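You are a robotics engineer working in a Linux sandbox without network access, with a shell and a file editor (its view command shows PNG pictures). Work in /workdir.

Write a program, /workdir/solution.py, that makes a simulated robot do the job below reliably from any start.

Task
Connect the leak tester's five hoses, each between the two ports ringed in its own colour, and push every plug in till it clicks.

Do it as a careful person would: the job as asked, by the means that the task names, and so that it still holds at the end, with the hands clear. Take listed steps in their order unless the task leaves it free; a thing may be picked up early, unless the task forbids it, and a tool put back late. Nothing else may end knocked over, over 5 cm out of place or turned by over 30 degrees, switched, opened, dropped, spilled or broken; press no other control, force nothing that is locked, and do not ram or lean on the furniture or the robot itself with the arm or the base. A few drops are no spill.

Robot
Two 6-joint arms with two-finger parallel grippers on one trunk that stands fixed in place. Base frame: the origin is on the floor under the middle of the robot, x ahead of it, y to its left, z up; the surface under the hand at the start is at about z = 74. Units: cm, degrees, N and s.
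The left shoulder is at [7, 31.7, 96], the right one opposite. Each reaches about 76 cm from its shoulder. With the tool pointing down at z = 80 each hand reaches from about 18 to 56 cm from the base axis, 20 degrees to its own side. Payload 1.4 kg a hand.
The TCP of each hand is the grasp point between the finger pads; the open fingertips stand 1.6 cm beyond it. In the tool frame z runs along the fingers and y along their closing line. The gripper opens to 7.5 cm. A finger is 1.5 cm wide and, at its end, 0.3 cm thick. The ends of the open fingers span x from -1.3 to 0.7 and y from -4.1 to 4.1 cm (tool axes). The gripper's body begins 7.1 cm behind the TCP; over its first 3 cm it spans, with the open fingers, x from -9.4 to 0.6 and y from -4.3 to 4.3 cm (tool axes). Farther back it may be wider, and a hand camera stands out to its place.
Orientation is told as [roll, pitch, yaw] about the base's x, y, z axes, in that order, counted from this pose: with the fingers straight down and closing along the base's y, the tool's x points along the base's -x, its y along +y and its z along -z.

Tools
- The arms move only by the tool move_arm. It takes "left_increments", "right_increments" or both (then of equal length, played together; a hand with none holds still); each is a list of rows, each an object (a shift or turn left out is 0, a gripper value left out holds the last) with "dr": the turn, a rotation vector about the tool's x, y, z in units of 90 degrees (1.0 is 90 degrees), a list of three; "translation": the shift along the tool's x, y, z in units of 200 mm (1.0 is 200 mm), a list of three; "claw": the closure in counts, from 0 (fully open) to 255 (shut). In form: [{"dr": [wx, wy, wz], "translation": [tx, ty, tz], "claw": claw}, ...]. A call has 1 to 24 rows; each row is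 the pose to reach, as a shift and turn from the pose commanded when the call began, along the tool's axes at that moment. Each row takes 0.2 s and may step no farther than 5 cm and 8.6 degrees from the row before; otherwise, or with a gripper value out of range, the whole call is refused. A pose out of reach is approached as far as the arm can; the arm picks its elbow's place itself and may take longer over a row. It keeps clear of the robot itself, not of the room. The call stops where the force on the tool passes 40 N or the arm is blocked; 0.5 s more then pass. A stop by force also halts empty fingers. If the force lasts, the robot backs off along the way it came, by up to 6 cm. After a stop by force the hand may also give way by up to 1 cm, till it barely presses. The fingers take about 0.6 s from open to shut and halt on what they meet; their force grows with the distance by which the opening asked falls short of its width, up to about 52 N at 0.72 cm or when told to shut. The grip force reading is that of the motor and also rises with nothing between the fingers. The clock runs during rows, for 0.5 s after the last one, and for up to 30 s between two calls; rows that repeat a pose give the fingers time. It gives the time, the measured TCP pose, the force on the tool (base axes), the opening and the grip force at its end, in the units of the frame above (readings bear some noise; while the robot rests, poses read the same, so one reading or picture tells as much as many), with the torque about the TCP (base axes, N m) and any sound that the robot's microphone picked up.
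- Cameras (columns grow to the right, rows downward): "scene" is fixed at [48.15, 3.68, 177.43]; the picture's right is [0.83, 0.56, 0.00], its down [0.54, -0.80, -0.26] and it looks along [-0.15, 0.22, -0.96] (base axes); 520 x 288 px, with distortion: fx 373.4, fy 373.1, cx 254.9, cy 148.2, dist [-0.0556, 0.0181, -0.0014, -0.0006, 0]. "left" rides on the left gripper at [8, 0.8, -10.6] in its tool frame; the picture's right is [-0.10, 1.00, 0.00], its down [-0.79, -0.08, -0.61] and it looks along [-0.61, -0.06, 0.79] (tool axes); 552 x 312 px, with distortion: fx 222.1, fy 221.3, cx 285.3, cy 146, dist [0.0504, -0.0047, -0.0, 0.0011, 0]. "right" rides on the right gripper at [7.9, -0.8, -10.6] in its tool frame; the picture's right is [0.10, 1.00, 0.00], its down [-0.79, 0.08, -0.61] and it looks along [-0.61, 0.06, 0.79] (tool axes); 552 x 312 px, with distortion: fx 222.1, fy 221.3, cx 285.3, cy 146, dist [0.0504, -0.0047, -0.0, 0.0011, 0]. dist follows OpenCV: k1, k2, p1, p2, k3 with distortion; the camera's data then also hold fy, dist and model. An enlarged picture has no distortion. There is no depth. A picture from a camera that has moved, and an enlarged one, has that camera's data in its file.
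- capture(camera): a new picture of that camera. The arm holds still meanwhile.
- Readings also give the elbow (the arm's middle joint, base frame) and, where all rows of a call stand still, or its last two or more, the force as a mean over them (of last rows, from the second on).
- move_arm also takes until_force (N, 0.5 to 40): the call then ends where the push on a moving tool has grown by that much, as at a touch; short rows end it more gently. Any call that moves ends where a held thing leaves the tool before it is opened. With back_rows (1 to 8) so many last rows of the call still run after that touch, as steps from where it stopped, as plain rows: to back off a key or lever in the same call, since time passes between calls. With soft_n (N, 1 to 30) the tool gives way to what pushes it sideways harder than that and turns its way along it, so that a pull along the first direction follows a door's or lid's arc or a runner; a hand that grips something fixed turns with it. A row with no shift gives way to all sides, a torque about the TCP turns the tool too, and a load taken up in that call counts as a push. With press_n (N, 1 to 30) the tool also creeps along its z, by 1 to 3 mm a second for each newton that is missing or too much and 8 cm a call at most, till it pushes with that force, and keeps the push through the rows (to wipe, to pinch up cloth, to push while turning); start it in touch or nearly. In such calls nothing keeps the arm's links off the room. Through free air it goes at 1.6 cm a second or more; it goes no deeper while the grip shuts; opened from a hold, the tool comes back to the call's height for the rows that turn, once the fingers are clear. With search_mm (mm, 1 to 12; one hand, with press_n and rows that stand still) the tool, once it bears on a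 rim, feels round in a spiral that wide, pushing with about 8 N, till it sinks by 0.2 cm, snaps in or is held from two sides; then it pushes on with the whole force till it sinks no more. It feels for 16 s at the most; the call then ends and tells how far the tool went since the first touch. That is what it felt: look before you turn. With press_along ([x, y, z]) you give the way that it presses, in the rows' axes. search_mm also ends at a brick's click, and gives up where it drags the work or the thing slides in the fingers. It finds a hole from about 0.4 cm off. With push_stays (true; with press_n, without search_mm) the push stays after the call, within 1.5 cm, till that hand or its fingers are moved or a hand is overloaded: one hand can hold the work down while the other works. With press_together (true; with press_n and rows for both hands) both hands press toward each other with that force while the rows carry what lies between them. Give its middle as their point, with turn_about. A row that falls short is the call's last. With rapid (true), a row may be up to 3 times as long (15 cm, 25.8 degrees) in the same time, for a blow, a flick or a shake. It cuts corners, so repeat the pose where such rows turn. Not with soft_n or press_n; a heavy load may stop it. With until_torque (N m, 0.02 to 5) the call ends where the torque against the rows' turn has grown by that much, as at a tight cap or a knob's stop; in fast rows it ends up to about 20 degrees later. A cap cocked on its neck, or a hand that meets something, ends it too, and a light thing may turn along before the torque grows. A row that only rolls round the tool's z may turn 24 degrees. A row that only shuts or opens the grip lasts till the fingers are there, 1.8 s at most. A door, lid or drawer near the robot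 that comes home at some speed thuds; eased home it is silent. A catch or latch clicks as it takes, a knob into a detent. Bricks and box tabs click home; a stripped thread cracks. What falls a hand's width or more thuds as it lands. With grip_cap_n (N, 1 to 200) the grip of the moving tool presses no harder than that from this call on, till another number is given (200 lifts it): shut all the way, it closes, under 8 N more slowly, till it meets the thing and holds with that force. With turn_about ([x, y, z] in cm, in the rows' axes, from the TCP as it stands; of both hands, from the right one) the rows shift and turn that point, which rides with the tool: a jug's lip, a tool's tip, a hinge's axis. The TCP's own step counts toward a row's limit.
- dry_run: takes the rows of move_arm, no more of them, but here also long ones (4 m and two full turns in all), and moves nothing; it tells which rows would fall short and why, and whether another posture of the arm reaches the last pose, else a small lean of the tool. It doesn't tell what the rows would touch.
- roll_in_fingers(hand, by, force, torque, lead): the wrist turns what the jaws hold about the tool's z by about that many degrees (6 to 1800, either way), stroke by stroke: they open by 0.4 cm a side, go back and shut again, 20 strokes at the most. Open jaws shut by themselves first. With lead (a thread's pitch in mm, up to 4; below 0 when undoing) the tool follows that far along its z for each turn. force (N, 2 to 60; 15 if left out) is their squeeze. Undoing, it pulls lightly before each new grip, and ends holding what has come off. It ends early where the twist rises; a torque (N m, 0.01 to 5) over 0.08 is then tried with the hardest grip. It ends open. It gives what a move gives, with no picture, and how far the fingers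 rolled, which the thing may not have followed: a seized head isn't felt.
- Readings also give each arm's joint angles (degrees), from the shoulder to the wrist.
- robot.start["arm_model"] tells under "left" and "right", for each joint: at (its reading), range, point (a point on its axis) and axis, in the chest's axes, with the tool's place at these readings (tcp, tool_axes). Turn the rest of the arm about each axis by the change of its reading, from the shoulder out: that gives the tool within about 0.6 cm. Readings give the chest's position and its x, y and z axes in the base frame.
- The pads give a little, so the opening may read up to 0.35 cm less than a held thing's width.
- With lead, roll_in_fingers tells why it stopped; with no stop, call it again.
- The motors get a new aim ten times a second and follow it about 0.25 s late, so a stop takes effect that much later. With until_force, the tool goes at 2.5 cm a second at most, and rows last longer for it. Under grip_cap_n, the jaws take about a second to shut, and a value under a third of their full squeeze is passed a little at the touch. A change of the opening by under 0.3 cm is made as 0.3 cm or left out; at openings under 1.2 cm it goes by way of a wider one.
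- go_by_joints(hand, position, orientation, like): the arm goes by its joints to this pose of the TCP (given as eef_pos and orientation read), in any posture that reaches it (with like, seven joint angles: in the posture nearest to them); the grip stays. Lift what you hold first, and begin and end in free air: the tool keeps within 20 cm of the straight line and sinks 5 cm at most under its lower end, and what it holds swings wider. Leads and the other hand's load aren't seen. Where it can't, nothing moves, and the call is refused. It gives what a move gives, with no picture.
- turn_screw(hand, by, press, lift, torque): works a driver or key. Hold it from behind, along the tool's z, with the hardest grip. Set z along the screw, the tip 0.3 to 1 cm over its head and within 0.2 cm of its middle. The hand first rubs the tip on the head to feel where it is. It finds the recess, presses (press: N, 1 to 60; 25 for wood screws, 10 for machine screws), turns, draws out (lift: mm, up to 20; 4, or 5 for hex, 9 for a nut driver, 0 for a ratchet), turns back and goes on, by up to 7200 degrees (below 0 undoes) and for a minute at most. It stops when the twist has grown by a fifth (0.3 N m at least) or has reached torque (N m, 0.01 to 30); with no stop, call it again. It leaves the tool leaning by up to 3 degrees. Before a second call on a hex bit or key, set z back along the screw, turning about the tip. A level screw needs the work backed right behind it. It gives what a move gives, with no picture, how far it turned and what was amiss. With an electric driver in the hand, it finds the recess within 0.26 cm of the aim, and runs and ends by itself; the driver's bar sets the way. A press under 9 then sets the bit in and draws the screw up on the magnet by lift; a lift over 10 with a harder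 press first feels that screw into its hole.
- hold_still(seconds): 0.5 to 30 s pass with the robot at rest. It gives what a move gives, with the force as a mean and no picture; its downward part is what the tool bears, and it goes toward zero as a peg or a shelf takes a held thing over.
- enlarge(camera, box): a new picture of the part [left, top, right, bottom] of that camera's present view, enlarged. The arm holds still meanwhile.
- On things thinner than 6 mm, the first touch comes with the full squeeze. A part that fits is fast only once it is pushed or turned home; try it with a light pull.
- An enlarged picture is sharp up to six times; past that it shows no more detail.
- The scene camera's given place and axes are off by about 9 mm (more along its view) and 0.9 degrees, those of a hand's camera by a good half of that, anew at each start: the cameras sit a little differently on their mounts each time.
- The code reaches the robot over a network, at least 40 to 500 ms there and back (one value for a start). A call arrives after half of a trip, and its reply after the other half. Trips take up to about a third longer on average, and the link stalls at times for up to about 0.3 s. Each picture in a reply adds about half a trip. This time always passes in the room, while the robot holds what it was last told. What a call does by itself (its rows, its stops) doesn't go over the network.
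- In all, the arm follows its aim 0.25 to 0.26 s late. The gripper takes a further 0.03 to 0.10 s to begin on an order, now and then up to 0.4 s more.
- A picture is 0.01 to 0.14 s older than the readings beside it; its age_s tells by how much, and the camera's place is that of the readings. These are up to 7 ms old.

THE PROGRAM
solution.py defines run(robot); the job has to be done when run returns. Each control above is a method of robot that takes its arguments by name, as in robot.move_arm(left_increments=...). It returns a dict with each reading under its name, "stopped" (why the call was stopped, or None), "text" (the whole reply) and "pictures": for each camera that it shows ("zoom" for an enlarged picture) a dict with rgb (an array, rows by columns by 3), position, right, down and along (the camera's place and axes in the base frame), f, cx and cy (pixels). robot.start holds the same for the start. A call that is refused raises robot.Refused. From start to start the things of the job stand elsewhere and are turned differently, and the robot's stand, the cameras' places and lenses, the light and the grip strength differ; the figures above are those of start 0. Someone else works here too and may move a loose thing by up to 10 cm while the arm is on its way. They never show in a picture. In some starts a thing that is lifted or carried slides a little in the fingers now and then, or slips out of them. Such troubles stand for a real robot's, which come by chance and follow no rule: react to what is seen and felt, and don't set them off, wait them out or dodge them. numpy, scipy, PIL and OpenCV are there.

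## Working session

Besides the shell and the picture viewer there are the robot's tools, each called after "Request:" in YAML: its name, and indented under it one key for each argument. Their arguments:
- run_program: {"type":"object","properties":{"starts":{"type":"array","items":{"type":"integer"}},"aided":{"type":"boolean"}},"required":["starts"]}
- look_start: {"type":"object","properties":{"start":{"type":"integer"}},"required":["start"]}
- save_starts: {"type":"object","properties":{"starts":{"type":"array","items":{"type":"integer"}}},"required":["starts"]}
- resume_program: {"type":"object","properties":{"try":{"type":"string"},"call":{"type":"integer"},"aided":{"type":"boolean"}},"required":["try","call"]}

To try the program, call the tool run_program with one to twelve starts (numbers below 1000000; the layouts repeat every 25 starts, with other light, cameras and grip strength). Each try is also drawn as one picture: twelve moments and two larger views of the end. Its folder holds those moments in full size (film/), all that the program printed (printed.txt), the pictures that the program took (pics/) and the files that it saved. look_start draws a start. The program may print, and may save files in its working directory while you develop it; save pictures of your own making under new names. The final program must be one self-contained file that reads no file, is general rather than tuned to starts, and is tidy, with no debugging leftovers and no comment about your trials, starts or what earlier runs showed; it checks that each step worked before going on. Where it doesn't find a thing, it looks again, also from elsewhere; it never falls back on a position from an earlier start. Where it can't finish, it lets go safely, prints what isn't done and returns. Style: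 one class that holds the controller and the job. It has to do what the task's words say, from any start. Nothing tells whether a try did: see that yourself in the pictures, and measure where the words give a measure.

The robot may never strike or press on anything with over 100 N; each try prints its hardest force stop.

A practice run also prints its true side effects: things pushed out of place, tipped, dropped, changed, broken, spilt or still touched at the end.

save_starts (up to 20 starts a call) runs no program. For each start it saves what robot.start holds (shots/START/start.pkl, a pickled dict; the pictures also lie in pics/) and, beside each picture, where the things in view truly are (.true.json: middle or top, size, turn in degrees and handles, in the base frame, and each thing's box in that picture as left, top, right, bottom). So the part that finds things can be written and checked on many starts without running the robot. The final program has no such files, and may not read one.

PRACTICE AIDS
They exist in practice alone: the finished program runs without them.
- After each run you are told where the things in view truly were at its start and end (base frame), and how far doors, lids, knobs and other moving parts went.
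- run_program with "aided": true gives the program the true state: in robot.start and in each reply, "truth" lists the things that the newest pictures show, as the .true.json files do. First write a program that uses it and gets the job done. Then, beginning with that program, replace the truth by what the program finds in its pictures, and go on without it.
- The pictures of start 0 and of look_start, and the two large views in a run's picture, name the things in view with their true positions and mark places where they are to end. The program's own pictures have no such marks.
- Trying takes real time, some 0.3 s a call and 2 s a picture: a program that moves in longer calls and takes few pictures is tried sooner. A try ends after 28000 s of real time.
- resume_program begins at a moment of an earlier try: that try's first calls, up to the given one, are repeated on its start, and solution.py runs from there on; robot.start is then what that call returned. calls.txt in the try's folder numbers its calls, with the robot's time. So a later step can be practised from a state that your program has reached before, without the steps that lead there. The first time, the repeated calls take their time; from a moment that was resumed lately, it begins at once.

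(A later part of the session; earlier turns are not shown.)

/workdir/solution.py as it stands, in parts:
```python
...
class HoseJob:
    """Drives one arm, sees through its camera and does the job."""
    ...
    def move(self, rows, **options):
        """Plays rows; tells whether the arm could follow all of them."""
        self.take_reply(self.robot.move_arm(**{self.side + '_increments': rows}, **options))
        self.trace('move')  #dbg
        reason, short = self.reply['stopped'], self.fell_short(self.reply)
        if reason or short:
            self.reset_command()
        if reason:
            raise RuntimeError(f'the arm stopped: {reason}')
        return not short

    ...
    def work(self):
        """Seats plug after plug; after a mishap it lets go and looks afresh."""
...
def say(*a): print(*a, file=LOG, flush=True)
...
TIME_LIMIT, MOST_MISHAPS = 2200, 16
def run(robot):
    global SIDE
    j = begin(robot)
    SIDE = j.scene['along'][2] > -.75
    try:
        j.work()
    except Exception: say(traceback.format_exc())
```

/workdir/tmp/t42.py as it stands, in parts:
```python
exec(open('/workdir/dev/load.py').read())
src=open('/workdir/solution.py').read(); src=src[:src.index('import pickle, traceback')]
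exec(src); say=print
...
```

```bash
cd /workdir; sed -n 1,470p dev/job.py
```

```text
    def port_views(self):
        """Views of the ports, one after the other."""
        middle = self.on_tester([3.75, 0, 0])
        for heading, roll in ((180, 0), (150, 15), (210, -15), (110, 0), (250, 0)):
            pose = self.viewpoint(middle, [(heading, t, roll, d) for d in (27, 31, 35, 39) for t in (20, 10, 0, -10)], 2)
            if pose:
                self.travel(*pose)
                view = self.look(middle, 50)
                self.keep('tester', view)  #dbg
                yield view

    def check_tester(self):
        """Follows the tester if it has moved, and notes the colours of its ports."""
        for view in self.port_views():
            rings = find_rings(view)
            pairs = self.match_rings(rings, 13)
            if len(pairs) >= min(2, len(PORTS) - len(self.seated) - 1):
                self.follow([(key, on_plane(view, project(view, place), self.port(key)[2])) for key, place in pairs], .4)
                self.name_ports(view, rings)
                if len(self.ports) == len(PORTS):
                    return
        if len(self.ports) < len(PORTS):
            raise RuntimeError('the ports are not in sight')

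    def name_ports(self, view, rings):
        """Notes the colour of each port that has none yet, from as much of its ring as shows."""
        for key, colour in product(PORTS, COLOURS):
            if key in self.ports.values() or (key[0], colour) in self.ports:
                continue
            pixels = project(view, circle(self.port(key), .75 * RING_RADIUS))
            whole = any(name == colour and norm((place - self.port(key))[:2]) < 2 for name, place in rings)
            if whole or (colour != 'white' and np.mean(sample(likeness(view, colour), pixels) * in_frame(view, pixels) > .5) > .3):
                self.ports[key[0], colour] = key
        for row in (MANIFOLD, BLOCKS):
            colours = [colour for colour in COLOURS if (row, colour) not in self.ports]
            if len(colours) == 1:
                self.ports[row, colours[0]] = next(key for key in PORTS if key[0] == row and key not in self.ports.values())

    def follow(self, seen, least):
        """Moves the tester's known pose to suit ports seen elsewhere, if they are off by more than the least."""
        if max((norm(place - self.port(key)) for key, place in seen), default=0) < least:
            return
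        origin, yaw = self.tester

        def misses(x):
            gaps = [(origin + turn(UP, yaw + x[2]) @ PORTS[key] - place)[:2] + x[:2] for key, place in seen]
            return np.r_[np.ravel(gaps) / .1, x[2] / 3]

        x = least_squares(misses, np.zeros(3)).x
        say('follow', x, len(seen))  #dbg
        self.tester = origin + np.r_[x[:2], 0], yaw + x[2]

    def wished_place(self):
        """How far ahead of the robot the manifold should stand: clear of the shelf, yet within easy reach."""
        start = self.home[0] - TESTER_MIDDLE[0]
        return max(EASY_PLACE, start - LONGEST_SLIDE) if start > EASY_PLACE + 3 else min(SHELF_ROOM, start + LONGEST_SLIDE)

    def shortfall(self):
        """The way that the tester should slide (1 is away from the robot), and how far each end should go."""
        wished, ports = self.wished_place(), [self.port((MANIFOLD, k)) for k in range(5)]
        way = -1 if wished > SHELF_ROOM else 1
        needs = [max(way * (wished - x), 0) * (way < 0 or abs(y) < SHELF_BOX[0, 3] + 4) for x, y, _ in ports]
        return way, np.array([max(needs[:2]), max(needs[3:])])

    def make_room(self):
        """Slides the tester by a few cm where the shelf is in the hand's way or the work lies too far out."""
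        for stroke in range(7):
            way, needs = self.shortfall()
            if way > 0 and not stroke and needs.max() > 1.25:
                self.free_hoses()
                self.clear_band(self.wished_place() + TESTER_BOXES[0, 1] + 1.6)
                way, needs = self.shortfall()
            ahead, aside, _ = self.on_tester(TESTER_MIDDLE) - self.home
            spare = np.sqrt(max(LONGEST_SLIDE ** 2 - aside ** 2, 0)) - way * ahead
            say('room', needs, spare, self.tester)  #dbg
            if needs.max() < (.5 if stroke else 1.25) or spare < .4:
                return
            self.pull_tester(4 * int(np.argmax(needs)), way * min(needs.max() - .2 * needs.min(), 1.5 * spare, 5.5))
            self.check_tester()

    def free_hoses(self):
        """Slides an end of the tester back off a hose that runs under its front edge."""
        for _ in range(2):
            self.scan_front()
            x, y, _ = self.tester_local(self.hose_places(COLOURS)).T
            under = y[(x < TESTER_BOXES[0, 1] + 1.25) & (y > TESTER_BOXES[0, 2] + 1) & (y < TESTER_BOXES[0, 3])]
            say('under', len(under))  #dbg
            if len(under) < 5:
                return
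            self.pull_tester(4 * int(under.mean() > 0), -3.5)
            self.check_tester()

    def clear_band(self, edge):
        """Draws the hoses that lie between the tester and an edge in front of it farther out."""
        dragged = []
        for _ in range(7):
            self.scan_front()
            inside = {}
            for colour in COLOURS:
                points = self.hose_places([colour])
                inside[colour] = [place for place, _ in stretches(points[(points[:, 0] < edge) & (np.abs(self.tester_local(points)[:, 1] + 1.8) < 22.3)])]
            colour = max(inside, key=lambda colour: len(inside[colour]) * (dragged.count(colour) < 3))
            say('band', round(edge, 1), {c: len(s) for c, s in inside.items() if s})  #dbg
            if len(inside[colour]) < 6 or dragged.count(colour) > 2:
                return
            focus = np.mean(inside[colour], 0)
            least = edge + 1.5 - focus[0] + 2 * dragged.count(colour)
            dragged.append(colour)
            self.drag_hose(colour, focus, [level(0) * (least + more) for more in np.arange(0, 4, .5)])

    def gather(self):
        """Draws nearer each hose that lies so far out that a nudge could roll it beyond reach."""
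        for _ in range(3):
            view = self.scan_front()
            nearest = [min(((self.radius(place), colour, list(place)) for place, _ in stretches(points)), default=[0]) for colour, points in self.clutter]
            strays = [hose for hose in nearest if hose[0] > EASY_REACH]
            say('strays', [(round(hose[0]), hose[1]) for hose in strays])  #dbg
            if not strays:
                return
            _, colour, place = min(strays)
            self.fetch(colour, min((middle for _, middle, _ in self.plugs_in(view, colour)), key=self.radius, default=np.array(place)))

    def pull_tester(self, k, distance):
        """Takes one end of the tester by its block and draws it up and outwards (or, below 0, inwards), so that it slides."""
        out, distance = level(self.tester[1]) * np.sign(distance), abs(distance)
        R = attitude(self.tester[1] + 180, 28 if self.radius(self.port((BLOCKS, k))) < 30 else 8)
        p = self.port((BLOCKS, k)) - 1.2 * UP - R @ PAD
        self.set_grip(5.6)
        self.travel(p - 4 * R[:, 2], R, self.table + 14, tolerance=.3)
        self.settle(p, R, .3, 2, step=1.5)
        self.set_grip(0)
        if self.opening > 3.8:
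            start, force, moved = self.p, 18, 0.
            while force < 36 and moved < distance:
                self.go(start + out * min(moved + .6, distance), R, step=3, push=(force * unit(out + UP), p + R @ PAD))
                before, moved = moved, (self.p - start) @ out - .02 * force
                force += 3 if moved < before + .5 else 0
                say('pull', force, self.p - start)  #dbg
                if self.p[2] > start[2] + 1.5:
                    break
            self.go(start + out * max(moved, 0), R, step=3)
        self.side_view(self.p, 90)  #dbg
        self.set_grip(5.6)
        self.go(self.p - 5 * R[:, 2], R, step=2.5)

    # -------------------------------------------------------- finding a plug

    def overlook(self, target, bare=False):
        """A view of the table around a place, if the arm can get one; notes where it shows the loose hoses.

        A view of bare table also sets the white balance.
        """
        pose = self.viewpoint(target, [(self.outward(target) + 180, t, 0, d) for t in (-5, -15, -25, -35, -45) for d in (38, 44, 50)])
        if not pose:
            return None
        self.travel(*pose)
        view = self.look(target, 54)
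        if bare:
            self.balance(view)
            self.wall = self.wall or self.find_wall(view)
        self.keep('survey', view)  #dbg
        self.clutter += [(colour, self.hose_points(view, colour)) for colour in self.unfinished() if colour not in self.begun()]
        return view

    def scan_front(self):
        """A fresh view of the table in front of the tester."""
        self.clutter = []
        return self.overlook(self.on_tester([29, 0, -4]), True)

    def find_wall(self, view):
        """A place at the foot of the white wall behind the table and the direction into it, if a view shows it."""
        white, walls = likeness(view, 'white'), []
        for heading in (-6, -3, 0, 3, 6):
            places = np.r_[self.home[:2], self.table] + np.outer(np.arange(36, 60, .5), level(heading))
            pixels = project(view, places[:, None] + np.outer(np.arange(-24, 25), level(heading + 90)))
            seen = in_frame(view, pixels)
            steps = np.convolve((sample(white, pixels) * seen).sum(1) / np.maximum(seen.sum(1), 10), [1, 1, 1, -1, -1, -1], 'valid') / 3
            walls.append((steps.max(), places[np.argmax(steps) + 3], level(heading)))
        step, *wall = max(walls, key=lambda wall: wall[0])
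        say('wall', round(float(step), 2), wall[0][0].round(1), round(bearing(wall[1])))  #dbg
        return wall if step > .25 else None

    def hose_points(self, view, colour):
        """Places on the table, beside the tester, where a view shows a hose."""
        pixels = hose_pixels(view, colour, norm(on_plane(view, view.centre, self.table) - view.origin))
        points = on_plane(view, pixels, self.table + .4)
        beside = [self.is_free(on_plane(view, pixels, self.table + height), 1.2 * (colour == 'white')) for height in (.4, 2.5, 5)]
        return points[np.all(beside, 0) & (np.linalg.norm(points - view.origin, axis=1) < 65)]

    def hose_places(self, colours):
        """The places where the loose hoses of some colours were last seen."""
        return np.concatenate([np.zeros((0, 3))] + [points for colour, points in self.clutter if colour in colours])

    def crowding(self, colour, places, room=2.2):
        """How far the other loose hoses reach into the room around some places."""
        others = np.r_[np.zeros((5, 3)), self.hose_places(set(COLOURS) - {colour})]
        return max(room - np.sort(cdist(others[:, :2], np.reshape(places, (-1, 3))[:, :2]).min(1))[4], 0)

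    def kink(self, colour, middle, axis):
        """How far a loose hose turns aside just behind its plug."""
        gaps = cdist(middle - np.outer((3.5, 4.5, 5.5), axis), self.hose_places([colour]))
        return np.clip(gaps.min(1).max() - 1, 0, 2) if gaps.size else 0

    def plugs_in(self, view, colour):
        """Score, sleeve middle and tip direction of the loose plugs that a view shows whole."""
        return [(score, middle, axis)
                for score, middle, axis in spot_plugs(view, colour, self.table, (0, 20, 40) if colour in self.begun() else (0,))
                if self.in_work_area(middle) and in_frame(view, project(view, middle + np.outer((-4, 3), axis))).all()]

    def survey(self, colours):
        """Looks over the table until it shows a plug that can be taken; gives the handiest one seen, or None."""
        found = []
        for k, (x, y) in enumerate(((29, 0), (32, 26), (32, -26), (45, 12), (45, -12), (12, 30), (12, -30))):
            view = self.overlook(self.on_tester([x, y * self.own_side(), -4])) if k else self.scan_front()
            found += [(self.effort(colour, *plug), colour, *plug[1:]) for colour in colours if view for plug in self.plugs_in(view, colour)]
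            if found and min(plug[0] for plug in found) < 15 + 3 * k:
                break
        return min(found, key=lambda plug: plug[0])[1:] if found else None

    def tries_at(self, place):
        return sum(norm(place - other) < 3 for other in self.tried)

    def effort(self, colour, score, middle, axis):
        """How unhandy a spotted plug is: hard to grasp, far off, doubtful, crowded, tried before or better left till later."""
        sense = self.sense(colour)
        grasp = self.plan_grasp(middle, axis, sense)
        cost = grasp.cost if grasp else 14 if self.plan_grasp(middle, axis, sense, True) else 24
        cost += self.radius(middle) / 10 + 30 * max(1.15 - score, 0) + 8 * self.crowding(colour, middle)
        cost += 4 * self.tries_at(middle) + 8 * self.hinders(colour) + 6 * self.kink(colour, middle, axis)
        say('spotted', colour, round(score, 2), self.tester_local(middle), axis, round(cost, 1), 'crowd', round(self.crowding(colour, middle), 1), 'kink', round(self.kink(colour, middle, axis), 1))  #dbg
        return cost

    def hinders(self, colour):
        """Whether a hose's arch would stand right under the hand as it brings another hose to the manifold."""
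        crown = (self.port(self.ports[BLOCKS, colour]) + self.port(self.ports[MANIFOLD, colour])) / 2
        keys = [(other, self.ports[MANIFOLD, other]) for other in self.unfinished() if other != colour]
        return any(norm((self.port(key) - 5 * level(self.heading_at(other, key)) - crown)[:2]) < 2 for other, key in keys)

    def in_work_area(self, place):
        x, y, _ = self.tester_local(place)
        on_tester = tops(TESTER_BOXES, np.array([[x, y]]), -2)[0] > -PORT_HEIGHT
        return -5 < x < 56 and abs(y) < 43 and not on_tester

    def is_free(self, places, margin=0.):
        """Whether places lie outside the tester."""
        local = self.tester_local(np.reshape(places, (-1, 3)))
        return local[:, 2] > tops(TESTER_BOXES, local, margin)

    def side_pose(self, target, axis, side):
        """A pose that shows a plug broadside, from the left, the right or (side 0) between."""
        heading = self.outward(target) + 180
        options = []
        for swung, tilt, roll in product((0, 35, -35, 70, -70, 100, -100), range(-40, 11, 10), (0, 12, -12, 24, -24, 36, -36)):
            sight = attitude(heading + swung, tilt, roll) @ SIGHT
            aside = sight @ level(heading + 90)
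            faults = (.38 - side * aside if side else abs(aside) - .15, abs(sight @ axis) - .55, sight[2] + .6)
            cost = abs(swung) / 12 + abs(roll) / 12 + abs(tilt - 10) / 10 + 60 * np.maximum(faults, 0).sum()
            options += [(cost + distance * .7, (heading + swung, tilt, roll, distance)) for distance in (22, 26, 31, 37)]
        return self.viewpoint(target, [wish for _, wish in sorted(options)], 4)

    def measure_plug(self, colour, guess, axis):
        """Sleeve middle and tip direction of a plug near a guess, from views from its two sides.

        Far out the views differ too little to show a slight tilt, so there a loose plug is taken to lie flat.
        """
        views = []
        for side in (1, -1, 0):
            pose = self.side_pose(guess, axis, side)
            if not pose:
                continue
            if views and not self.begun():
                self.settle(*pose, 2.5, 2)
            else:
                self.travel(*pose)
            views.append(self.look(guess, 28))
            self.keep('close', views[-1], colour=colour, guess=guess)  #dbg
            plug = match_plug(views, colour, guess, self.table, self.is_free)
            if plug:
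                middle, axis = plug
                say('measured', colour, self.tester_local(plug[0]), plug[1])  #dbg
                if self.radius(middle) > 56 and middle[2] < self.table + 1.5 and colour not in self.begun():
                    return np.r_[middle[:2], self.table + SLEEVE_RADIUS], level(bearing(axis))
                return plug
        return None

    def look_closely(self, colour, guess, axis):
        """Colour, sleeve middle and tip direction of a plug that was spotted from afar."""
        plug = self.measure_plug(colour, guess, axis)
        if not plug:
            self.tried += [guess] * 3
            raise RuntimeError(f'the {colour} plug was lost from sight')
        return colour, *plug

    # --------------------------------------------------------- taking a plug

    def sense(self, colour):
        """A first plug is taken with its hose away from the camera, a second with its hose towards it."""
        return -1 if colour in self.begun() else 1

    def can_grasp(self, p, R, opening, leeway):
        """Whether the hand can come down to a pose at the table, clear of other things, with some leeway in its reach."""
        points = p + hand_points(opening) @ R.T
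        return (self.reachable(p, R, 1 + 5 * leeway) and self.reachable(p + leeway * level(self.outward(p)), R, 0)
                and self.reachable(p - 4 * R[:, 2], R, 0)
                and (self.clearance(points, .5) > np.minimum(points[:, 2] - self.table, .4) - .01).all())

    def plan_grasp(self, middle, axis, sense, rough=False):
        """The best way to take a plug by its sleeve, with its tip towards the camera (sense 1) or away from it.

        A rough grasp serves only to move it. Where the hose rises towards the camera, the hand is set askew,
        to the side that it will turn to later.
        """
        options, side = [], self.hose_side(self.begun()[0]) if self.begun() else np.sign(self.lens.origin[1])
        for tilt, roll in product(range(-35, 26, 5), range(-35, 36, 5) if rough else range(-25, 26, 5)):
            R = turn(axis, roll) @ attitude(bearing(sense * axis), tilt)
            angle = lean(axis @ R)
            skew = -20 * side * (-47 < angle < 0)
            if rough:
                cost = abs(roll) / 5 + abs(tilt) / 10
            elif -68 < angle < 81:
                cost = abs(roll) / 4 + (max(angle - 65, 0) / 4 if sense > 0 else 1 + abs(angle + 52) / 8 + abs(skew) / 10)
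            else:
                continue
            options += [SimpleNamespace(cost=cost + 5 * less, R=turn(UP, skew) @ R, sense=sense, opening=GRASP_OPENING - less + abs(skew) / 40)
                        for less in ((0, .5) if rough else (0,))]
        for grasp in sorted(options, key=lambda option: option.cost):
            p = middle - axis * (GRIP_PLACE - SLEEVE_MIDDLE - .35 * (axis[2] < -.3)) - grasp.R @ PAD
            grasp.lift = max(self.table - (p + hand_points(2 * SLEEVE_RADIUS) @ grasp.R.T)[:, 2].min(), 0)
            grasp.p = p + UP * grasp.lift
            if grasp.lift < (.6 if rough else .27) and self.can_grasp(grasp.p, grasp.R, grasp.opening, .8):
                return grasp
        return None

    def plan_pinch(self, place, way):
        """The least slanted pose whose fingertips close on a hose on the table, and its cost; or None."""
        slants = [(abs(roll) / 5 + abs(tilt) / 10, sense, tilt, roll) for sense, tilt, roll in product((1, -1), range(-30, 31, 15), range(-50, 51, 5))]
        for cost, sense, tilt, roll in sorted(slants):
            R = turn(way, roll) @ attitude(bearing(sense * way), tilt)
            p = place + .8 * R[2, 1] * R[:, 1] - R @ FINGERTIPS
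            p[2] += self.table - (p + hand_points(2 * HOSE_RADIUS) @ R.T)[:, 2].min()
            if self.can_grasp(p, R, PINCH_OPENING, 0):
                return cost, p, R
        return None

    def drag_hose(self, colour, focus, shifts):
        """Pinches a loose hose near a place and draws it over the table by the first of some shifts that has room."""
        options = [(norm(place - focus) / 3 + 8 * self.crowding(colour, place) + 2 * self.tries_at(place)
                    + max(self.radius(place) - 64, 0), place, way) for place, way in stretches(self.hose_places([colour]))]
        trials = [(effort, place, way, self.plan_pinch(place, way)) for effort, place, way in sorted(options, key=lambda option: option[0])[:40:3]]
        trials = [(effort + pinch[0], place, way, *pinch[1:]) for effort, place, way, pinch in trials if pinch]
        if not trials:
            self.tried += [focus] * 2
            raise RuntimeError(f'the {colour} hose is out of reach')
        _, place, way, p, R = min(trials, key=lambda trial: trial[0])
        self.tried.append(place)
        shift = shifts[np.argmin([k / 10 + self.crowding(colour, [focus + shift, place + shift], 3.2) for k, shift in enumerate(shifts)])]
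        self.claw = claw_for(PINCH_OPENING)
        self.travel(p + 3.5 * UP, R, tolerance=.6)
        view = self.look(place, 14)
        self.keep('pinch', view, colour=colour, middle=place, axis=way)  #dbg
        along, aside, _ = ((self.hose_points(view, colour) - place) @ plug_axes(way).T).T
        aside = aside[(np.abs(along) < 1.5) & (np.abs(aside) < 1.6)]
        if len(aside) < 20:
            raise RuntimeError(f'the {colour} hose has moved')
        p = p + plug_axes(way)[1] * np.median(aside)
        self.settle(p + 2 * UP, R, .25, 3, step=2)
        self.touch_table(p + UP * (abs(R[2, 1]) - .35), R)
        say('pinch', colour, self.tester_local(place), round(degrees(acos(-R[2, 2]))), 'aside', np.median(aside).round(2), self.p - p, 'shift', shift)  #dbg
        self.side_view(place, 30)  #dbg
        self.set_grip(0, 8)
        say('pinched', self.opening)  #dbg
        if self.opening < HOSE_RADIUS:
            raise RuntimeError(f'the {colour} hose was missed')
        goal, R = self.raised(p + shift, R, self.table + 2)
        self.go(goal, R, step=2)
        say('dragged', goal - self.p)  #dbg
        self.go(self.p, R)
        self.side_view(place, 60)  #dbg
        self.release()

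    def fetch(self, colour, middle):
        """Draws a hose whose plug cannot be grasped where it lies towards the front of the tester."""
        self.clutter = [(other, points) for other, points in self.clutter if other != colour]
        if colour in self.begun() or not self.overlook(middle):
            self.tried += [middle] * 2
            self.setbacks += 2
            raise RuntimeError(f'the {colour} plug is out of reach')
        y = self.tester_local(middle)[1]
        gap = self.on_tester([29, np.clip(y, -15, 15), 0]) * [1, 1, 0] - middle * [1, 1, 0]
        self.drag_hose(colour, middle, [unit(gap) * np.clip(norm(gap), 5, 10) * share for share in (1, .85, 1.15, .7, 1.3, .55)])

    def pick(self, colour, middle, axis, grasp):
        """Takes a plug, after one more look at it from just above."""
        p, R = grasp.p, grasp.R
        self.tried.append(middle)
        if self.begun():
            self.expected = colour, middle, axis
        self.claw = claw_for(grasp.opening)
        self.travel(p - 4 * R[:, 2], R, tolerance=.8)
        view = self.look(middle, 14)
        self.keep('hover', view, colour=colour, middle=middle, axis=axis)  #dbg
        shifts = np.array([(x, y, 0) for x in np.arange(-1.2, 1.3, .15) for y in np.arange(-1.2, 1.3, .15)])
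        scores = score_plugs(view, likeness(view, colour), middle + shifts, np.tile(axis, (len(shifts), 1)))
        shift = shifts[np.argmax(scores)]
        say('hover', scores.max().round(2), shift, 'cost', grasp.cost, 'lift', grasp.lift)  #dbg
        if scores.max() < .6 or np.abs(shift).max() > 1.1:
            raise RuntimeError(f'the {colour} plug has moved')
        if axis[2] > -.3:
            shift = (refine_plug([view], colour, middle + shift, axis, self.table)[0] - middle) * [1, 1, 0]
        else:
            shift = R[:, 1] * (shift @ R[:, 1])
        p = p + shift
        self.settle(p - 1.5 * R[:, 2], R, .25, 3, step=2)
        if grasp.lift > 0:
            self.touch_table(p + .35 * R[:, 2], R)
        else:
            self.settle(p, R, .25, 3, step=1)
        say('grasp at', (self.p - p) @ R, 'dz', (self.p - p)[2], 'shift', shift)  #dbg
        if (self.p - p) @ R[:, 2] < -.65:
            raise RuntimeError(f'something keeps the hand off the {colour} plug')
        if axis[2] < -.3: self.side_view(middle, 30)  #dbg
        self.close_on(colour, axis, (middle + shift + axis * SLEEVE_MIDDLE - self.p - self.R @ PAD) @ axis)

    def touch_table(self, p, R):
        """Goes to a pose with the fingertips on the table; far out, where the arm is soft, it also leans on them."""
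        self.go(p, R, step=1)
        if self.radius(p) > 48:
            self.go(p, R, step=1, push=(-1.5 * UP, p))

    def close_on(self, colour, axis, length):
        """Shuts the fingers on a sleeve; on a plug that its hose would shove away, briskly."""
        self.set_grip(0, 200 if axis[2] < -.3 else 10)
        self.side_view(self.p, 30)  #dbg
        if not SLEEVE_GRIP[0] < self.opening < SLEEVE_GRIP[1]:
            raise RuntimeError(f'the {colour} plug was missed')
        self.colour = colour
        self.assume(lean(axis @ self.R), length, .2)
        self.set_grip(0)
        self.check_hold()
        say('picked', self.opening, self.held[0], round(lean(self.held[1])))  #dbg

    def better_place(self, colour, middle, axis):
        """A free place near a plug, in front of the tester, and a good grasp for it there."""
        options = []
        for x, y, heading in product((26, 28, 31), range(-30, 31, 3), (-110, -90, -70, 70, 90, 110)):
            place, way = self.on_tester([x, y, SLEEVE_RADIUS - PORT_HEIGHT]), level(self.tester[1] + heading)
            effort = norm(place - middle) / 4 + abs(swing(UP, axis, way)) / 15 + max(-(place - middle) @ way, 0) / 3
            effort += 6 * self.crowding(colour, place + np.outer((-2, 0, 2), way))
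            options.append((effort + max(self.radius(place) - 50, 0), place, way))
        trials = [(effort, place, way, self.plan_grasp(place, way, 1))
                  for effort, place, way in sorted(options, key=lambda option: option[0])[:24]]
        trials = [trial for trial in trials if trial[3]]
        if not trials:
            raise RuntimeError(f'there is no better place for the {colour} plug')
        return min(trials, key=lambda trial: trial[0] + trial[3].cost)[1:]

    def regrip(self, colour, place, way, grasp):
        """Brings the held plug to a place on the table and there presses it home into a light grip, or else lets it lie."""
        via = [(self.p - 2 * self.R[:, 2] + UP, self.R), self.raised(grasp.p, grasp.R, self.table + 4)]
        self.settle(grasp.p + 1.6 * UP, grasp.R, .4, 2, via=via, step=2.5)
        self.check_hold()
        self.set_grip(0, 2)
        self.go(grasp.p, grasp.R, step=1, push=(-6 * UP, place))
        say('regrip', self.p - grasp.p, self.tester_local(place), way)  #dbg
        sunk = self.p[2] < grasp.p[2] - .15
        self.go(self.p, grasp.R)
        if sunk:
            self.close_on(colour, way, GRIP_PLACE)
        else:
```

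```bash
cd /workdir; sed -n 471,943p dev/job.py
```

```text
            self.release()
            self.expected = colour, place, way

    def check_hold(self):
        if self.opening < SLEEVE_GRIP[0]:
            raise RuntimeError('the plug has left the fingers')

    def release(self, rise=6.):
        self.set_grip(GRASP_OPENING)
        self.held = None
        self.go(*self.raised(self.p, self.R, (self.p + self.R @ PAD)[2] + rise), step=2.5)

    def take(self, colour, middle, axis):
        """Gets a plug into a firm grip, the right way round, or else moves it to where that will be easier."""
        sense = self.sense(colour)
        good = self.plan_grasp(middle, axis, sense)
        grasp = good or self.plan_grasp(middle, axis, sense, True) or sense > 0 and self.plan_grasp(middle, axis, -1, True)
        if not grasp or (sense > 0 and self.tries_at(middle) > 1):
            return self.fetch(colour, middle)
        self.pick(colour, middle, axis, grasp)
        if grasp.sense != sense:
            self.expected = self.lay_out()
        elif not good or self.opening < DEEP_GRIP:
            if sense < 0:
                raise RuntimeError(f'the {colour} plug has to be taken anew')
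            self.regrip(colour, *self.better_place(colour, middle, axis))

    def lay_out(self):
        """Lets a loose hose hang, trails it along the front of the tester and lets go; gives its plug's colour and pose."""
        way = self.tester[1] + 95 * self.own_side()
        R = attitude(way + 180 * (lean(self.held[1]) < 0), 0)
        places = [self.on_tester([x, y * self.own_side(), 2.5 - PORT_HEIGHT]) - R @ PAD for x in (29, 32, 26) for y in (14, 20, 8, 26, 2)]
        place = min(places, key=lambda place: self.crowding(self.colour, place + np.outer((-3, 0, 2), level(way))) + 50 * (not self.reachable(place, R)))
        behind = place - 16 * level(way)
        turned = min((attitude(self.outward(behind) + 180 + swung, 0) for swung in range(-105, 106, 15)), key=lambda axes: norm(to_vector(axes.T @ R)))
        via = [self.raised(self.p, self.R, self.table + 8), self.raised(self.p, self.R, self.table + 24),
               self.raised(behind, turned, self.table + 24)]
        self.settle(place, R, 1, 2, via=via, step=3)
        self.side_view(self.p, 120)  #dbg
        say('laid out', self.tester_local(self.p))  #dbg
        self.release()
        return self.colour, place + R @ PAD - 1.8 * UP, level(way)

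    # ------------------------------------------------------ standing a plug up

    def hang_out(self, lane):
        """Lifts a loose hose until it hangs, and turns it to trail away from the tester, beyond the other hoses."""
        R = attitude(self.tester[1] + 180, -20)
        above = self.raised(self.on_tester([CAP_FACE + 12, lane, 0]), R, self.table + 26)
        self.go(*above, via=[self.raised(self.p, self.R, self.table + 8), self.raised(self.p, self.R, self.table + 24)])
        self.side_view(self.p - UP * 12, 90)  #dbg

    def measure_hold(self, colour, over_port=False):
        """Finds how the plug sits in the fingers, unless it was seen far better before; gives the view.

        The things behind a plug that is over its port can mislead, so a new lean has to show clearly there.
        """
        self.check_hold()
        view = self.look(self.p + self.R @ (self.held[0] - .5 * self.held[1]), 18)
        tool = self.placed(view.shot, np.zeros(3), np.eye(3))
        self.keep('held', view, colour=colour, held=self.held, tool=(tool.origin, tool.axes))  #dbg
        merit, tip, axis = fit_held(tool, colour, lean(self.held[1]), self.off_pad)
        self.trust = max(self.trust - .15, 0)
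        surprise = over_port and abs(lean(axis) - lean(self.held[1])) > 6
        if merit > max(self.trust, 1.45 if surprise else 1.05 if colour == 'white' else 1.3):
            self.held, self.trust = (tip, axis), merit
        return view

    def assume(self, angle, length=None, off_pad=0.):
        """Takes the plug to sit at a lean, until it is seen."""
        if length is None:
            length = np.clip((self.held[0] - PAD) @ self.held[1], 2, 3.6)
        axis = turn((0, 1, 0), angle) @ UP
        self.held, self.trust, self.off_pad = (PAD + length * axis - [off_pad, 0, 0], axis), 0, off_pad

    def pivot(self, face, heading, sense, end):
        """Turns the plug in a light grip: its tip rests on a face while the hand swings up to an end slant, then tilts.

        The face is a cap on the camera's side (sense 1), where the fingertips end the stroke,
        or a chamber's flank on the other side (sense -1).
        """
        tip, axis = self.held
        angle, length, way = lean(axis), np.clip((tip - PAD) @ axis, 2, 3.8), level(heading) * sense
        force, tilts = (2.5, range(8, -20, -3)) if sense > 0 else (1.4, (-25, -21, -17))
        if sense > 0:
            face = face + UP * max(-.75 - length * cos(radians(end)), -3.15)

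        def pose(slant, tilt, shift=0):
            R = attitude(heading, tilt)
            pad = face - way * NIPPLE_RADIUS + length * (UP * cos(radians(slant)) - way * sin(radians(slant)))
            return pad + shift - R @ PAD, R

        last = next((tilt for tilt in tilts if self.reachable(*pose(end, tilt, -way), 2)), tilts[-1])
        first = sense * min(sense * np.clip(sense * 38 - angle, -28, 25), sense * last)
        start = sense * (angle + first)
        above = pose(start, first, 6 * UP - way)
        via = [self.raised(self.p, self.R, face[2] + 8), self.raised(*above, self.table + 11), above]
        self.settle(*pose(start, first, -.9 * way), .4, 2, via=via, step=3)
        self.side_view(face)  #dbg
        self.set_grip(0, 2)
        for tilt, via in ((first, [pose((start + end) / 2, first)]), (last, [])):
            for _ in range(4):
                self.go(*pose(end, tilt), via=via, step=.8, push=(way * force, face))
                short = (pose(end, tilt)[0] - self.p) @ way
                say('pivot', sense, round(start), round(tilt), round(force, 1), 'short', round(short, 2), 'dz', round(self.p[2] - pose(end, tilt)[0][2], 2))  #dbg
                if short < .4:
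                    break
                via, force = [], force + .7
            self.side_view(face)  #dbg
        self.set_grip(0)
        missed = sense < 0 and short < -.7
        if sense > 0:
            self.assume(end - last, off_pad=.3)
        elif not missed:
            self.assume(-last - 14, off_pad=-.15)
        self.go(*self.raised(*pose(end, last, -way), face[2] + 10), via=[pose(end, last, .5 * UP - way)], step=3)
        self.check_hold()
        if missed:
            raise RuntimeError(f'the tip of the {self.colour} plug passed over the chamber')

    def is_upright(self, key):
        least, most = UPRIGHT_LEANS[key[0]]
        return least < lean(self.held[1]) < most

    def stand_up(self, colour, key):
        """Turns the held plug until it points nearly along the fingers."""
        yaw, lane, side = self.tester[1], PORTS[key][1], self.hose_side(colour)
        if not self.trust and lean(self.held[1]) > 45:
            self.measure_hold(colour)
        for _ in range(3):
            if self.is_upright(key) or (self.begun() and lean(self.held[1]) > 15):
                break
            if self.tester_local(self.p)[0] < 11:
                self.lift_clear(self.table + 18)
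            if lean(self.held[1]) > 15:
                self.pivot(self.on_tester([CAP_FACE, lane, 0]), yaw + 180, 1, 21)
            else:
                flank = self.on_tester([15, lane + side * CHAMBER_RADIUS, CHAMBER_AXIS - .3])
                self.pivot(flank, yaw + side * 90, -1, max(-8 - 7 * self.pivots, -25))
                self.pivots += 1
            self.measure_hold(colour)
        if not self.is_upright(key):
            raise RuntimeError(f'the {colour} plug does not stand up in the fingers')

    # -------------------------------------------------------- seating a plug

    def heading_at(self, colour, key):
        """The hand's heading at a port that suits the way in which the held hose leaves it."""
        return self.tester[1] + (180 if key[0] == BLOCKS else 125 * self.hose_side(colour))

    def approach(self, colour, key, swung=0):
        """Axes for a plug over its port that keep the hand off the robot and the arches, and leave the held hose its way.

        Close to the robot's shelf the hand may have to slant away from it a little.
        """
        arches = [np.linspace(PORTS[self.ports[BLOCKS, other]], PORTS[self.ports[MANIFOLD, other]], 9) + 11 * UP
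                  for other in COLOURS if key[0] == BLOCKS and not self.open_ports(other)]
        home = self.port(key) - SLEEVE_FRONT * UP
        cramped = home[0] < SHELF_ROOM + 3 + 9 * (key[0] == BLOCKS)
        options = []
        for aside, slant in product(range(-55, 56, 5), (0, 3, 6) if cramped else (0,)):
            axes = turn((0, 1, 0), slant) @ attitude(self.heading_at(colour, key) + aside)
            p, R = self.upright(axes, home)
            room = self.clearance(p + hand_points(GRASP_OPENING) @ R.T).min()
            x, y, _ = ((self.on_tester(np.reshape(arches, (-1, 3))) - p) @ R).T
            cost = (abs(aside - swung) / 20 + slant / 2.5 + np.minimum(1.6 - x, 5.3 - np.abs(y)).max(initial=0)
                    + 10 * max(-room, 0) + 50 * (not (self.reachable(p, R) and self.reachable(p + 6 * UP, R))))
            options.append(SimpleNamespace(cost=cost, axes=axes, pose=(p, R), aside=aside, slant=slant))
        options.sort(key=lambda option: option.cost)
        for force, option in product((30, 16), options[:40]):
            if not cramped or option.cost < options[0].cost + 8 and self.can_press(*option.pose, force):
                if option is not options[0]: say('approach', force, option.aside, option.slant, round(option.cost - options[0].cost, 1))  #dbg
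                return option.axes
        say('approach none')  #dbg
        return options[0].axes

    def upright(self, axes, place):
        """The pose that has the held plug along the third of some axes, with its tip at a place."""
        R = axes @ turn((0, 1, 0), -lean(self.held[1]))
        return place - R @ self.held[0], R

    def hover(self, colour, key, axes):
        """Holds the plug over its port and measures both; gives the port's place, or None if it is not seen."""
        port = self.port(key)
        height = 11 if key[0] == MANIFOLD and self.tester_local(self.p)[0] > 6 else 5
        if norm((self.p - port)[:2]) > 3:
            via = [self.raised(self.p, self.R, port[2] + height + 3), self.upright(axes, port + UP * height)]
        else:
            via = [(self.p + 2 * UP, self.R)] * int(self.p[2] < port[2] + 5)
        self.settle(*self.upright(axes, port + UP * 4.5), .5, 3, via=via, step=3)
        seen = fit_ring(self.measure_hold(colour, True), colour, port)
        self.side_view(port + 6 * UP, 70)  #dbg
        say('ring', None if seen is None else seen - port, 'h', round(wrap(bearing(axes[:, 0]) - self.tester[1])))  #dbg
        return seen

    def set_down(self, axes, aim, height):
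        """Lowers the tip from a height over a place until it touches; gives where it is then."""
        tip = self.held[0]
        self.settle(*self.upright(axes, aim + height * UP), .1, 4, point=tip, step=1)
        say('aimed', self.p + self.R @ tip - aim)  #dbg
        for depth in (.3, .8, 1.3):
            self.go(*self.upright(axes, aim - depth * UP), step=.6)
            touch = self.p + self.R @ tip
            if touch[2] > aim[2] - depth + .12:
                break
        return touch

    def press_home(self, axes, touch, port, gauged):
        """Pushes ever harder while the tip seems to go in, until it clicks; gives the depth it had under a medium push.

        Once the hold is gauged by touch, a tip that stays level with the port is known to be beside the hole.
        """
        place, depths = touch, []
        for force in (7, 14, 21, 26, 31):
            try:
                self.go(*self.upright(axes, np.r_[touch[:2], place[2]]), step=.8, push=(-force * UP, touch))
            except RuntimeError:
                if 'snap' not in self.heard:
                    raise
            place = self.p + self.R @ self.held[0]
            depths.append(port[2] - place[2] - FLAT_GIVE)
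            say('push', force, place - port, 'snap' in self.heard, self.reply[self.side + '_ft_force'])  #dbg
            beside = (force == 14 and gauged and depths[1] < .25
                      or force == 21 and depths[2] - depths[0] < (.25 if depths[2] > .5 else .5))
            if 'snap' in self.heard or beside or norm((place - touch)[:2]) > .9:
                break
        if not self.reply['stopped']:
            self.go(*self.upright(axes, np.r_[touch[:2], place[2] + .15]), step=1.5)
        return depths[:2][-1]

    def feel_in(self, axes, port):
        """Tries place after place on a port, the likeliest first; tells whether the plug went in and clicked.

        The tip's distance from the camera is known least well; the height at which a miss rests puts that right.
        """
        spots = np.array([(x, y, 0) for x, y in product(np.arange(-.5, .51, .05), repeat=2)])

        def near(place, radius):
            return np.exp(-.5 * ((spots - place)[:, :2] ** 2).sum(1) / radius ** 2)

        chance, drift = near(.05 * axes[:, 0], .18), np.zeros(3)
        self.heard.discard('snap')
        for tries in range(7):
            aim = port + max(spots, key=lambda spot: chance @ near(spot, .12))
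            touch = self.set_down(axes, aim - drift, .4 if tries else .55)
            say('touch', tries, touch - port, aim - port)  #dbg
            drift = (drift + .4 * (touch - aim)) * [1, 1, 0]
            depth = self.press_home(axes, touch, port, tries > 0)
            if 'snap' in self.heard:
                return True
            if not tries or abs(depth) > .4:
                sight = self.R @ (self.held[0] - self.lens.origin)
                error = np.clip(depth, -.8, 1.4) * np.r_[sight[:2] / min(sight[2], -norm(sight[:2])), 1]
                self.held, touch = (self.held[0] + error @ self.R, self.held[1]), touch + error
                self.off_pad = np.clip(beside_pad(*self.held), -.8, .8)
                say('gauged', round(depth, 2), round(self.off_pad, 2))  #dbg
                if abs(depth) > .7 or tries:
                    self.trust = min(self.trust, .1)
                    return False
            chance *= 1 - .9 * near(touch - port, .13)
        return False

    def seat(self, colour, key):
        """Stands the held plug up, pushes it into its port and lets go."""
        self.pivots = unseen = unsure = 0
        for swung in (0, 0, 15, -15, 0, 15, -15):
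            self.stand_up(colour, key)
            axes = self.approach(colour, key, swung)
            port = self.hover(colour, key, axes)
            if 'pop' in self.heard:
                raise RuntimeError('a plug has been pulled out')
            unseen += port is None
            unsure += not self.trust
            if unsure > 4:
                raise RuntimeError(f'the {colour} plug does not show in the fingers')
            if not self.trust and swung:
                self.assume(-20, off_pad=self.off_pad)
            if not (self.trust and self.is_upright(key)):
                continue
            if unseen > 2:
                raise RuntimeError(f'the {colour} ring is not where it was')
            if self.feel_in(axes, self.port(key) if port is None else port):
                self.seated.add(key)
                self.expected, self.tried = None, []
                self.set_grip(GRASP_OPENING)
                self.held = None
                self.lift_clear(self.table + 23)
                self.side_view(self.port(key) + 6 * UP, 90)  #dbg
                return
        raise RuntimeError(f'the {colour} plug did not click')

    def lift_clear(self, height):
        """Lifts the hand from among the arches; if one hangs on it, the hand backs down and rises elsewhere."""
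        ahead, R = unit(self.R[:, 0] * [1, 1, 0]), self.R
        pad = self.p + R @ PAD
        low = np.r_[pad[:2], max(self.tester[0][2] + 6, pad[2] - 2)]
        via = []
        for shift, swung in ((0, 0), (7, 0), (0, 60), (0, -60), (-6, 0)):
            place, axes = low + shift * ahead, turn(UP, swung) @ R
            place[0] = max(place[0], min(low[0], SHELF_ROOM))
            pose = place - axes @ PAD, axes
            try:
                if via and self.reachable(*pose):
                    self.go(*pose, via, step=2)
                elif via:
                    continue
                self.go(*self.raised(*pose, height), **dict(until_force=6) if len(self.seated) > 2 else {})
                return
            except RuntimeError:
                say('hooked', self.reply[self.side + '_ft_force'])  #dbg
                via = [pose]
        self.go(*self.raised(self.p, self.R, height), step=2)

    def take_out(self, colour):
        """Draws out a hose's one seated plug for a fresh start; every other time it also lays the hose on the table."""
        key = next(self.ports[row, colour] for row in (BLOCKS, MANIFOLD) if self.ports[row, colour] in self.seated)
        say('anew', colour, key)  #dbg
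        self.seated.discard(key)
        self.assume(10, GRIP_PLACE)
        p, R = self.upright(self.approach(colour, key), self.port(key) - SLEEVE_FRONT * UP)
        self.seated.add(key)
        self.held = None
        behind = p - 4 * unit(R[:, 0] * [1, 1, 0])
        self.claw = claw_for(3.4)
        self.travel(behind + .6 * UP, R, tolerance=.4)
        self.settle(p, R, .25, 3, step=1.2)
        self.close_on(colour, -UP, GRIP_PLACE)
        self.heard.discard('pop')
        start = self.p
        for force in (8, 14, 20, 26, 32):
            self.go(start + .5 * UP, R, step=.8, push=(force * UP, p))
            say('unplug', force, self.p - start, self.heard)  #dbg
            if 'pop' in self.heard or self.p[2] > start[2] + 2:
                break
        else:
            self.go(start, R, step=1.5)
            raise RuntimeError(f'the {colour} plug does not come out')
        self.heard.discard('pop')
        self.seated.discard(key)
        self.lift_clear(self.table + 26)
        self.restarts += 1
        if self.restarts % 2 == 0:
            self.lay_out()

    # ---------------------------------------------------------------- the job

    def take_next(self):
        """Finds the plug to take next and takes it; a hose that is begun comes first."""
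        expected, self.expected = self.expected, None
        plug = expected and self.measure_plug(*expected)
        if plug:
            return self.take(expected[0], *plug)
        self.check_tester()
        colours = self.begun() or self.unfinished()
        plug = self.survey(colours)
        if plug:
            return self.take(*self.look_closely(*plug))
        hoses = [(self.radius(place) + 4 * self.tries_at(place), colour, list(place)) for colour in colours for place, _ in stretches(self.hose_places([colour]))]
        if not hoses:
            self.setbacks += 2
            raise RuntimeError(f'no loose plug in sight: {", ".join(colours)}')
        self.fetch(min(hoses)[1], np.array(min(hoses)[2]))

    def connect_next(self):
        """Takes the next plug and seats it; a begun hose that keeps failing is taken out again."""
        if 'pop' in self.heard:
            self.check_seats()
        begun = self.begun()
        if begun and (self.setbacks > 4 or self.open_ports(begun[0])[0][0] == BLOCKS):
            self.setbacks, self.expected = 0, None
            self.check_tester()
            self.take_out(begun[0])
        else:
            self.take_next()
        if not self.held:
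            return
        colour = self.colour
        if colour in self.begun():
            self.go(*self.raised(self.p, self.R, self.table + 9), step=2)
        else:
            self.hang_out(self.lane(colour))
        self.seat(colour, self.open_ports(colour)[0])
        self.setbacks = 0
        if colour in self.begun():
            self.expected = colour, self.on_tester([30, self.lane(colour), -2.7]), unit(level(self.tester[1]) - .8 * UP)

    def check_seats(self):
        """Looks at the ports from several sides, and strikes out those that show an empty hole."""
        least = .65 if 'pop' in self.heard else .72
        self.heard.discard('pop')
        for view in self.port_views():
            sures = {colour: likeness(view, colour) for colour in COLOURS}
            holes = {key: shows_hole(view, sures, colour, self.port(key)) for (_, colour), key in self.ports.items() if key in self.seated}
            say('seats', [(k, round(float(h), 2)) for k, h in holes.items() if h > .5])  #dbg
            self.seated = {key for key in holes if holes[key] < least}

    def put_down(self):
        """Lays what the hand holds on the table in front of the tester, and lifts the hand clear."""
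        if self.opening < SLEEVE_GRIP[0]:
            self.held = None
        if self.tester_local(self.p)[0] < 11:
            if not self.held:
                self.set_grip(GRASP_OPENING)
            self.lift_clear(self.table + 18)
        if self.held and self.colour not in self.begun():
            self.lay_out()
            return
        if self.held:
            tip, axis = self.held
            for x, less in product((33, 31, 29), (0, 10, 20)):
                place = self.on_tester([x, self.lane(self.colour), 1.2 - PORT_HEIGHT])
                R = attitude(self.tester[1] + 180, max(min(-60 - lean(axis), 0) - less, -30))
                if self.reachable(place - R @ tip, R):
                    break
            self.travel(place - R @ tip, R, self.table + 11, step=3, tolerance=1)
            self.expected = self.colour, place - SLEEVE_MIDDLE * R @ axis, unit(level(self.tester[1]) - .7 * UP)
        self.release()

    def prepare(self):
        self.find_tester()
        self.calibrate()
        self.check_tester()
        self.home = self.on_tester(TESTER_MIDDLE)

    def step(self):
        """Does the next thing that is to do; tells whether the job is done."""
        if self.home is None:
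            self.prepare()
        self.reset_command()
        if not self.arranged and self.setbacks < 5:
            self.make_room()
            self.gather()
        self.arranged = True
        self.mark()  #dbg
        if len(self.seated) < len(PORTS):
            self.connect_next()
            return False
        self.check_seats()
        return len(self.seated) == len(PORTS)

    def attempt(self, action):
        """The result of an action, or None after a mishap."""
        try:
            return action()
        except (RuntimeError, self.robot.Refused) as trouble:
            print(f'Setback: {trouble}')
            say('TROUBLE', trouble)  #dbg
            self.reset_command()
            self.setbacks += 1
            return None

    def work(self):
        """Seats plug after plug; after a mishap it lets go and looks afresh."""
        done, mishaps = False, 0
        while not done and self.reply['clock'] < TIME_LIMIT and mishaps < MOST_MISHAPS:
            done = self.attempt(self.step)
            if done is None:
                mishaps += 1
                self.let_go()
        if self.side:
            self.attempt(lambda: self.travel(*self.rest_pose(), height=self.table + 28))
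        missing = [f'the {colour} plug at the {("manifold", "block")[row]}' for row, colour in product((BLOCKS, MANIFOLD), COLOURS)
                   if self.ports.get((row, colour)) not in self.seated]
        print('Not done: ' + ', '.join(missing) if missing else 'All ten plugs have clicked home.')
        say('END', len(self.seated), self.reply['clock'])  #dbg

    def let_go(self):
        for _ in range(3):
            if self.home is not None:
                self.attempt(self.put_down)
            if not self.held:
                return
        self.attempt(self.release)
```

```bash
cd /workdir; grep -n "#dbg" dev/geo.py dev/see.py dev/plug.py dev/parts.py; head -30 dev/geo.py; cat > dev/tidy.py <<'EOF'
"""Builds the final file from the parts: python3 dev/tidy.py [out]"""
import re, sys, ast
out = sys.argv[1] if len(sys.argv) > 1 else '/workdir/solution.py'
text = ''.join(open(f'/workdir/dev/{n}.py').read() for n in ('geo', 'parts', 'see', 'plug', 'core', 'job'))
lines = [l for l in text.split('\n') if not l.rstrip().endswith('#dbg')]
text = '\n'.join(lines).rstrip() + '\n\n\ndef run(robot):\n    HoseJob(robot).work()\n'
text = re.sub(r'\n{4,}', '\n\n\n', text)
ast.parse(text)
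for word in ('say(', 'dbg', 'side_view', 'self.keep', 'self.trace', 'truth', 'open(', 'pickle'):
    for k, l in enumerate(text.split('\n')):
        if word in l: print('LEFT', word, k + 1, l)
open(out, 'w').write(text)
print(len(text.split('\n')), 'lines, longest', max(map(len, text.split('\n'))))
EOF
python3 dev/tidy.py tmp/final.py; python3 -m pyflakes tmp/final.py 2>&1 | head
```

```text
dev/plug.py:305:    say('held', colour, 'score', round(merit - share, 2), 'share', round(share, 2), 'tip', tip, 'lean', np.array([lean(axis), -degrees(asin(axis[1]))]))  #dbg
"""Connects the five hoses of a leak tester, each between the two ports of its colour.

Lengths are in cm, angles in degrees, forces in N. A hand's attitude is told by
its heading (the way that its camera side faces), its tilt (fingers towards the
heading) and its roll (fingers to the side).
"""
import re
from itertools import combinations, product
from math import acos, asin, atan2, cos, degrees, radians, sin
from types import SimpleNamespace

import cv2
import numpy as np
from scipy import ndimage
from scipy.optimize import least_squares
from scipy.spatial.distance import cdist
from scipy.spatial.transform import Rotation

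UP = np.array([0., 0., 1.])
TOOL_DOWN = np.diag([-1., 1., -1.])


# ---------------------------------------------------------------- geometry

def norm(v):
    return float(np.sqrt(np.dot(v, v)))


def unit(v):
    return np.asarray(v, float) / max(norm(v), 1e-9)
1937 lines, longest 162
python3.13: No module named pyflakes
```

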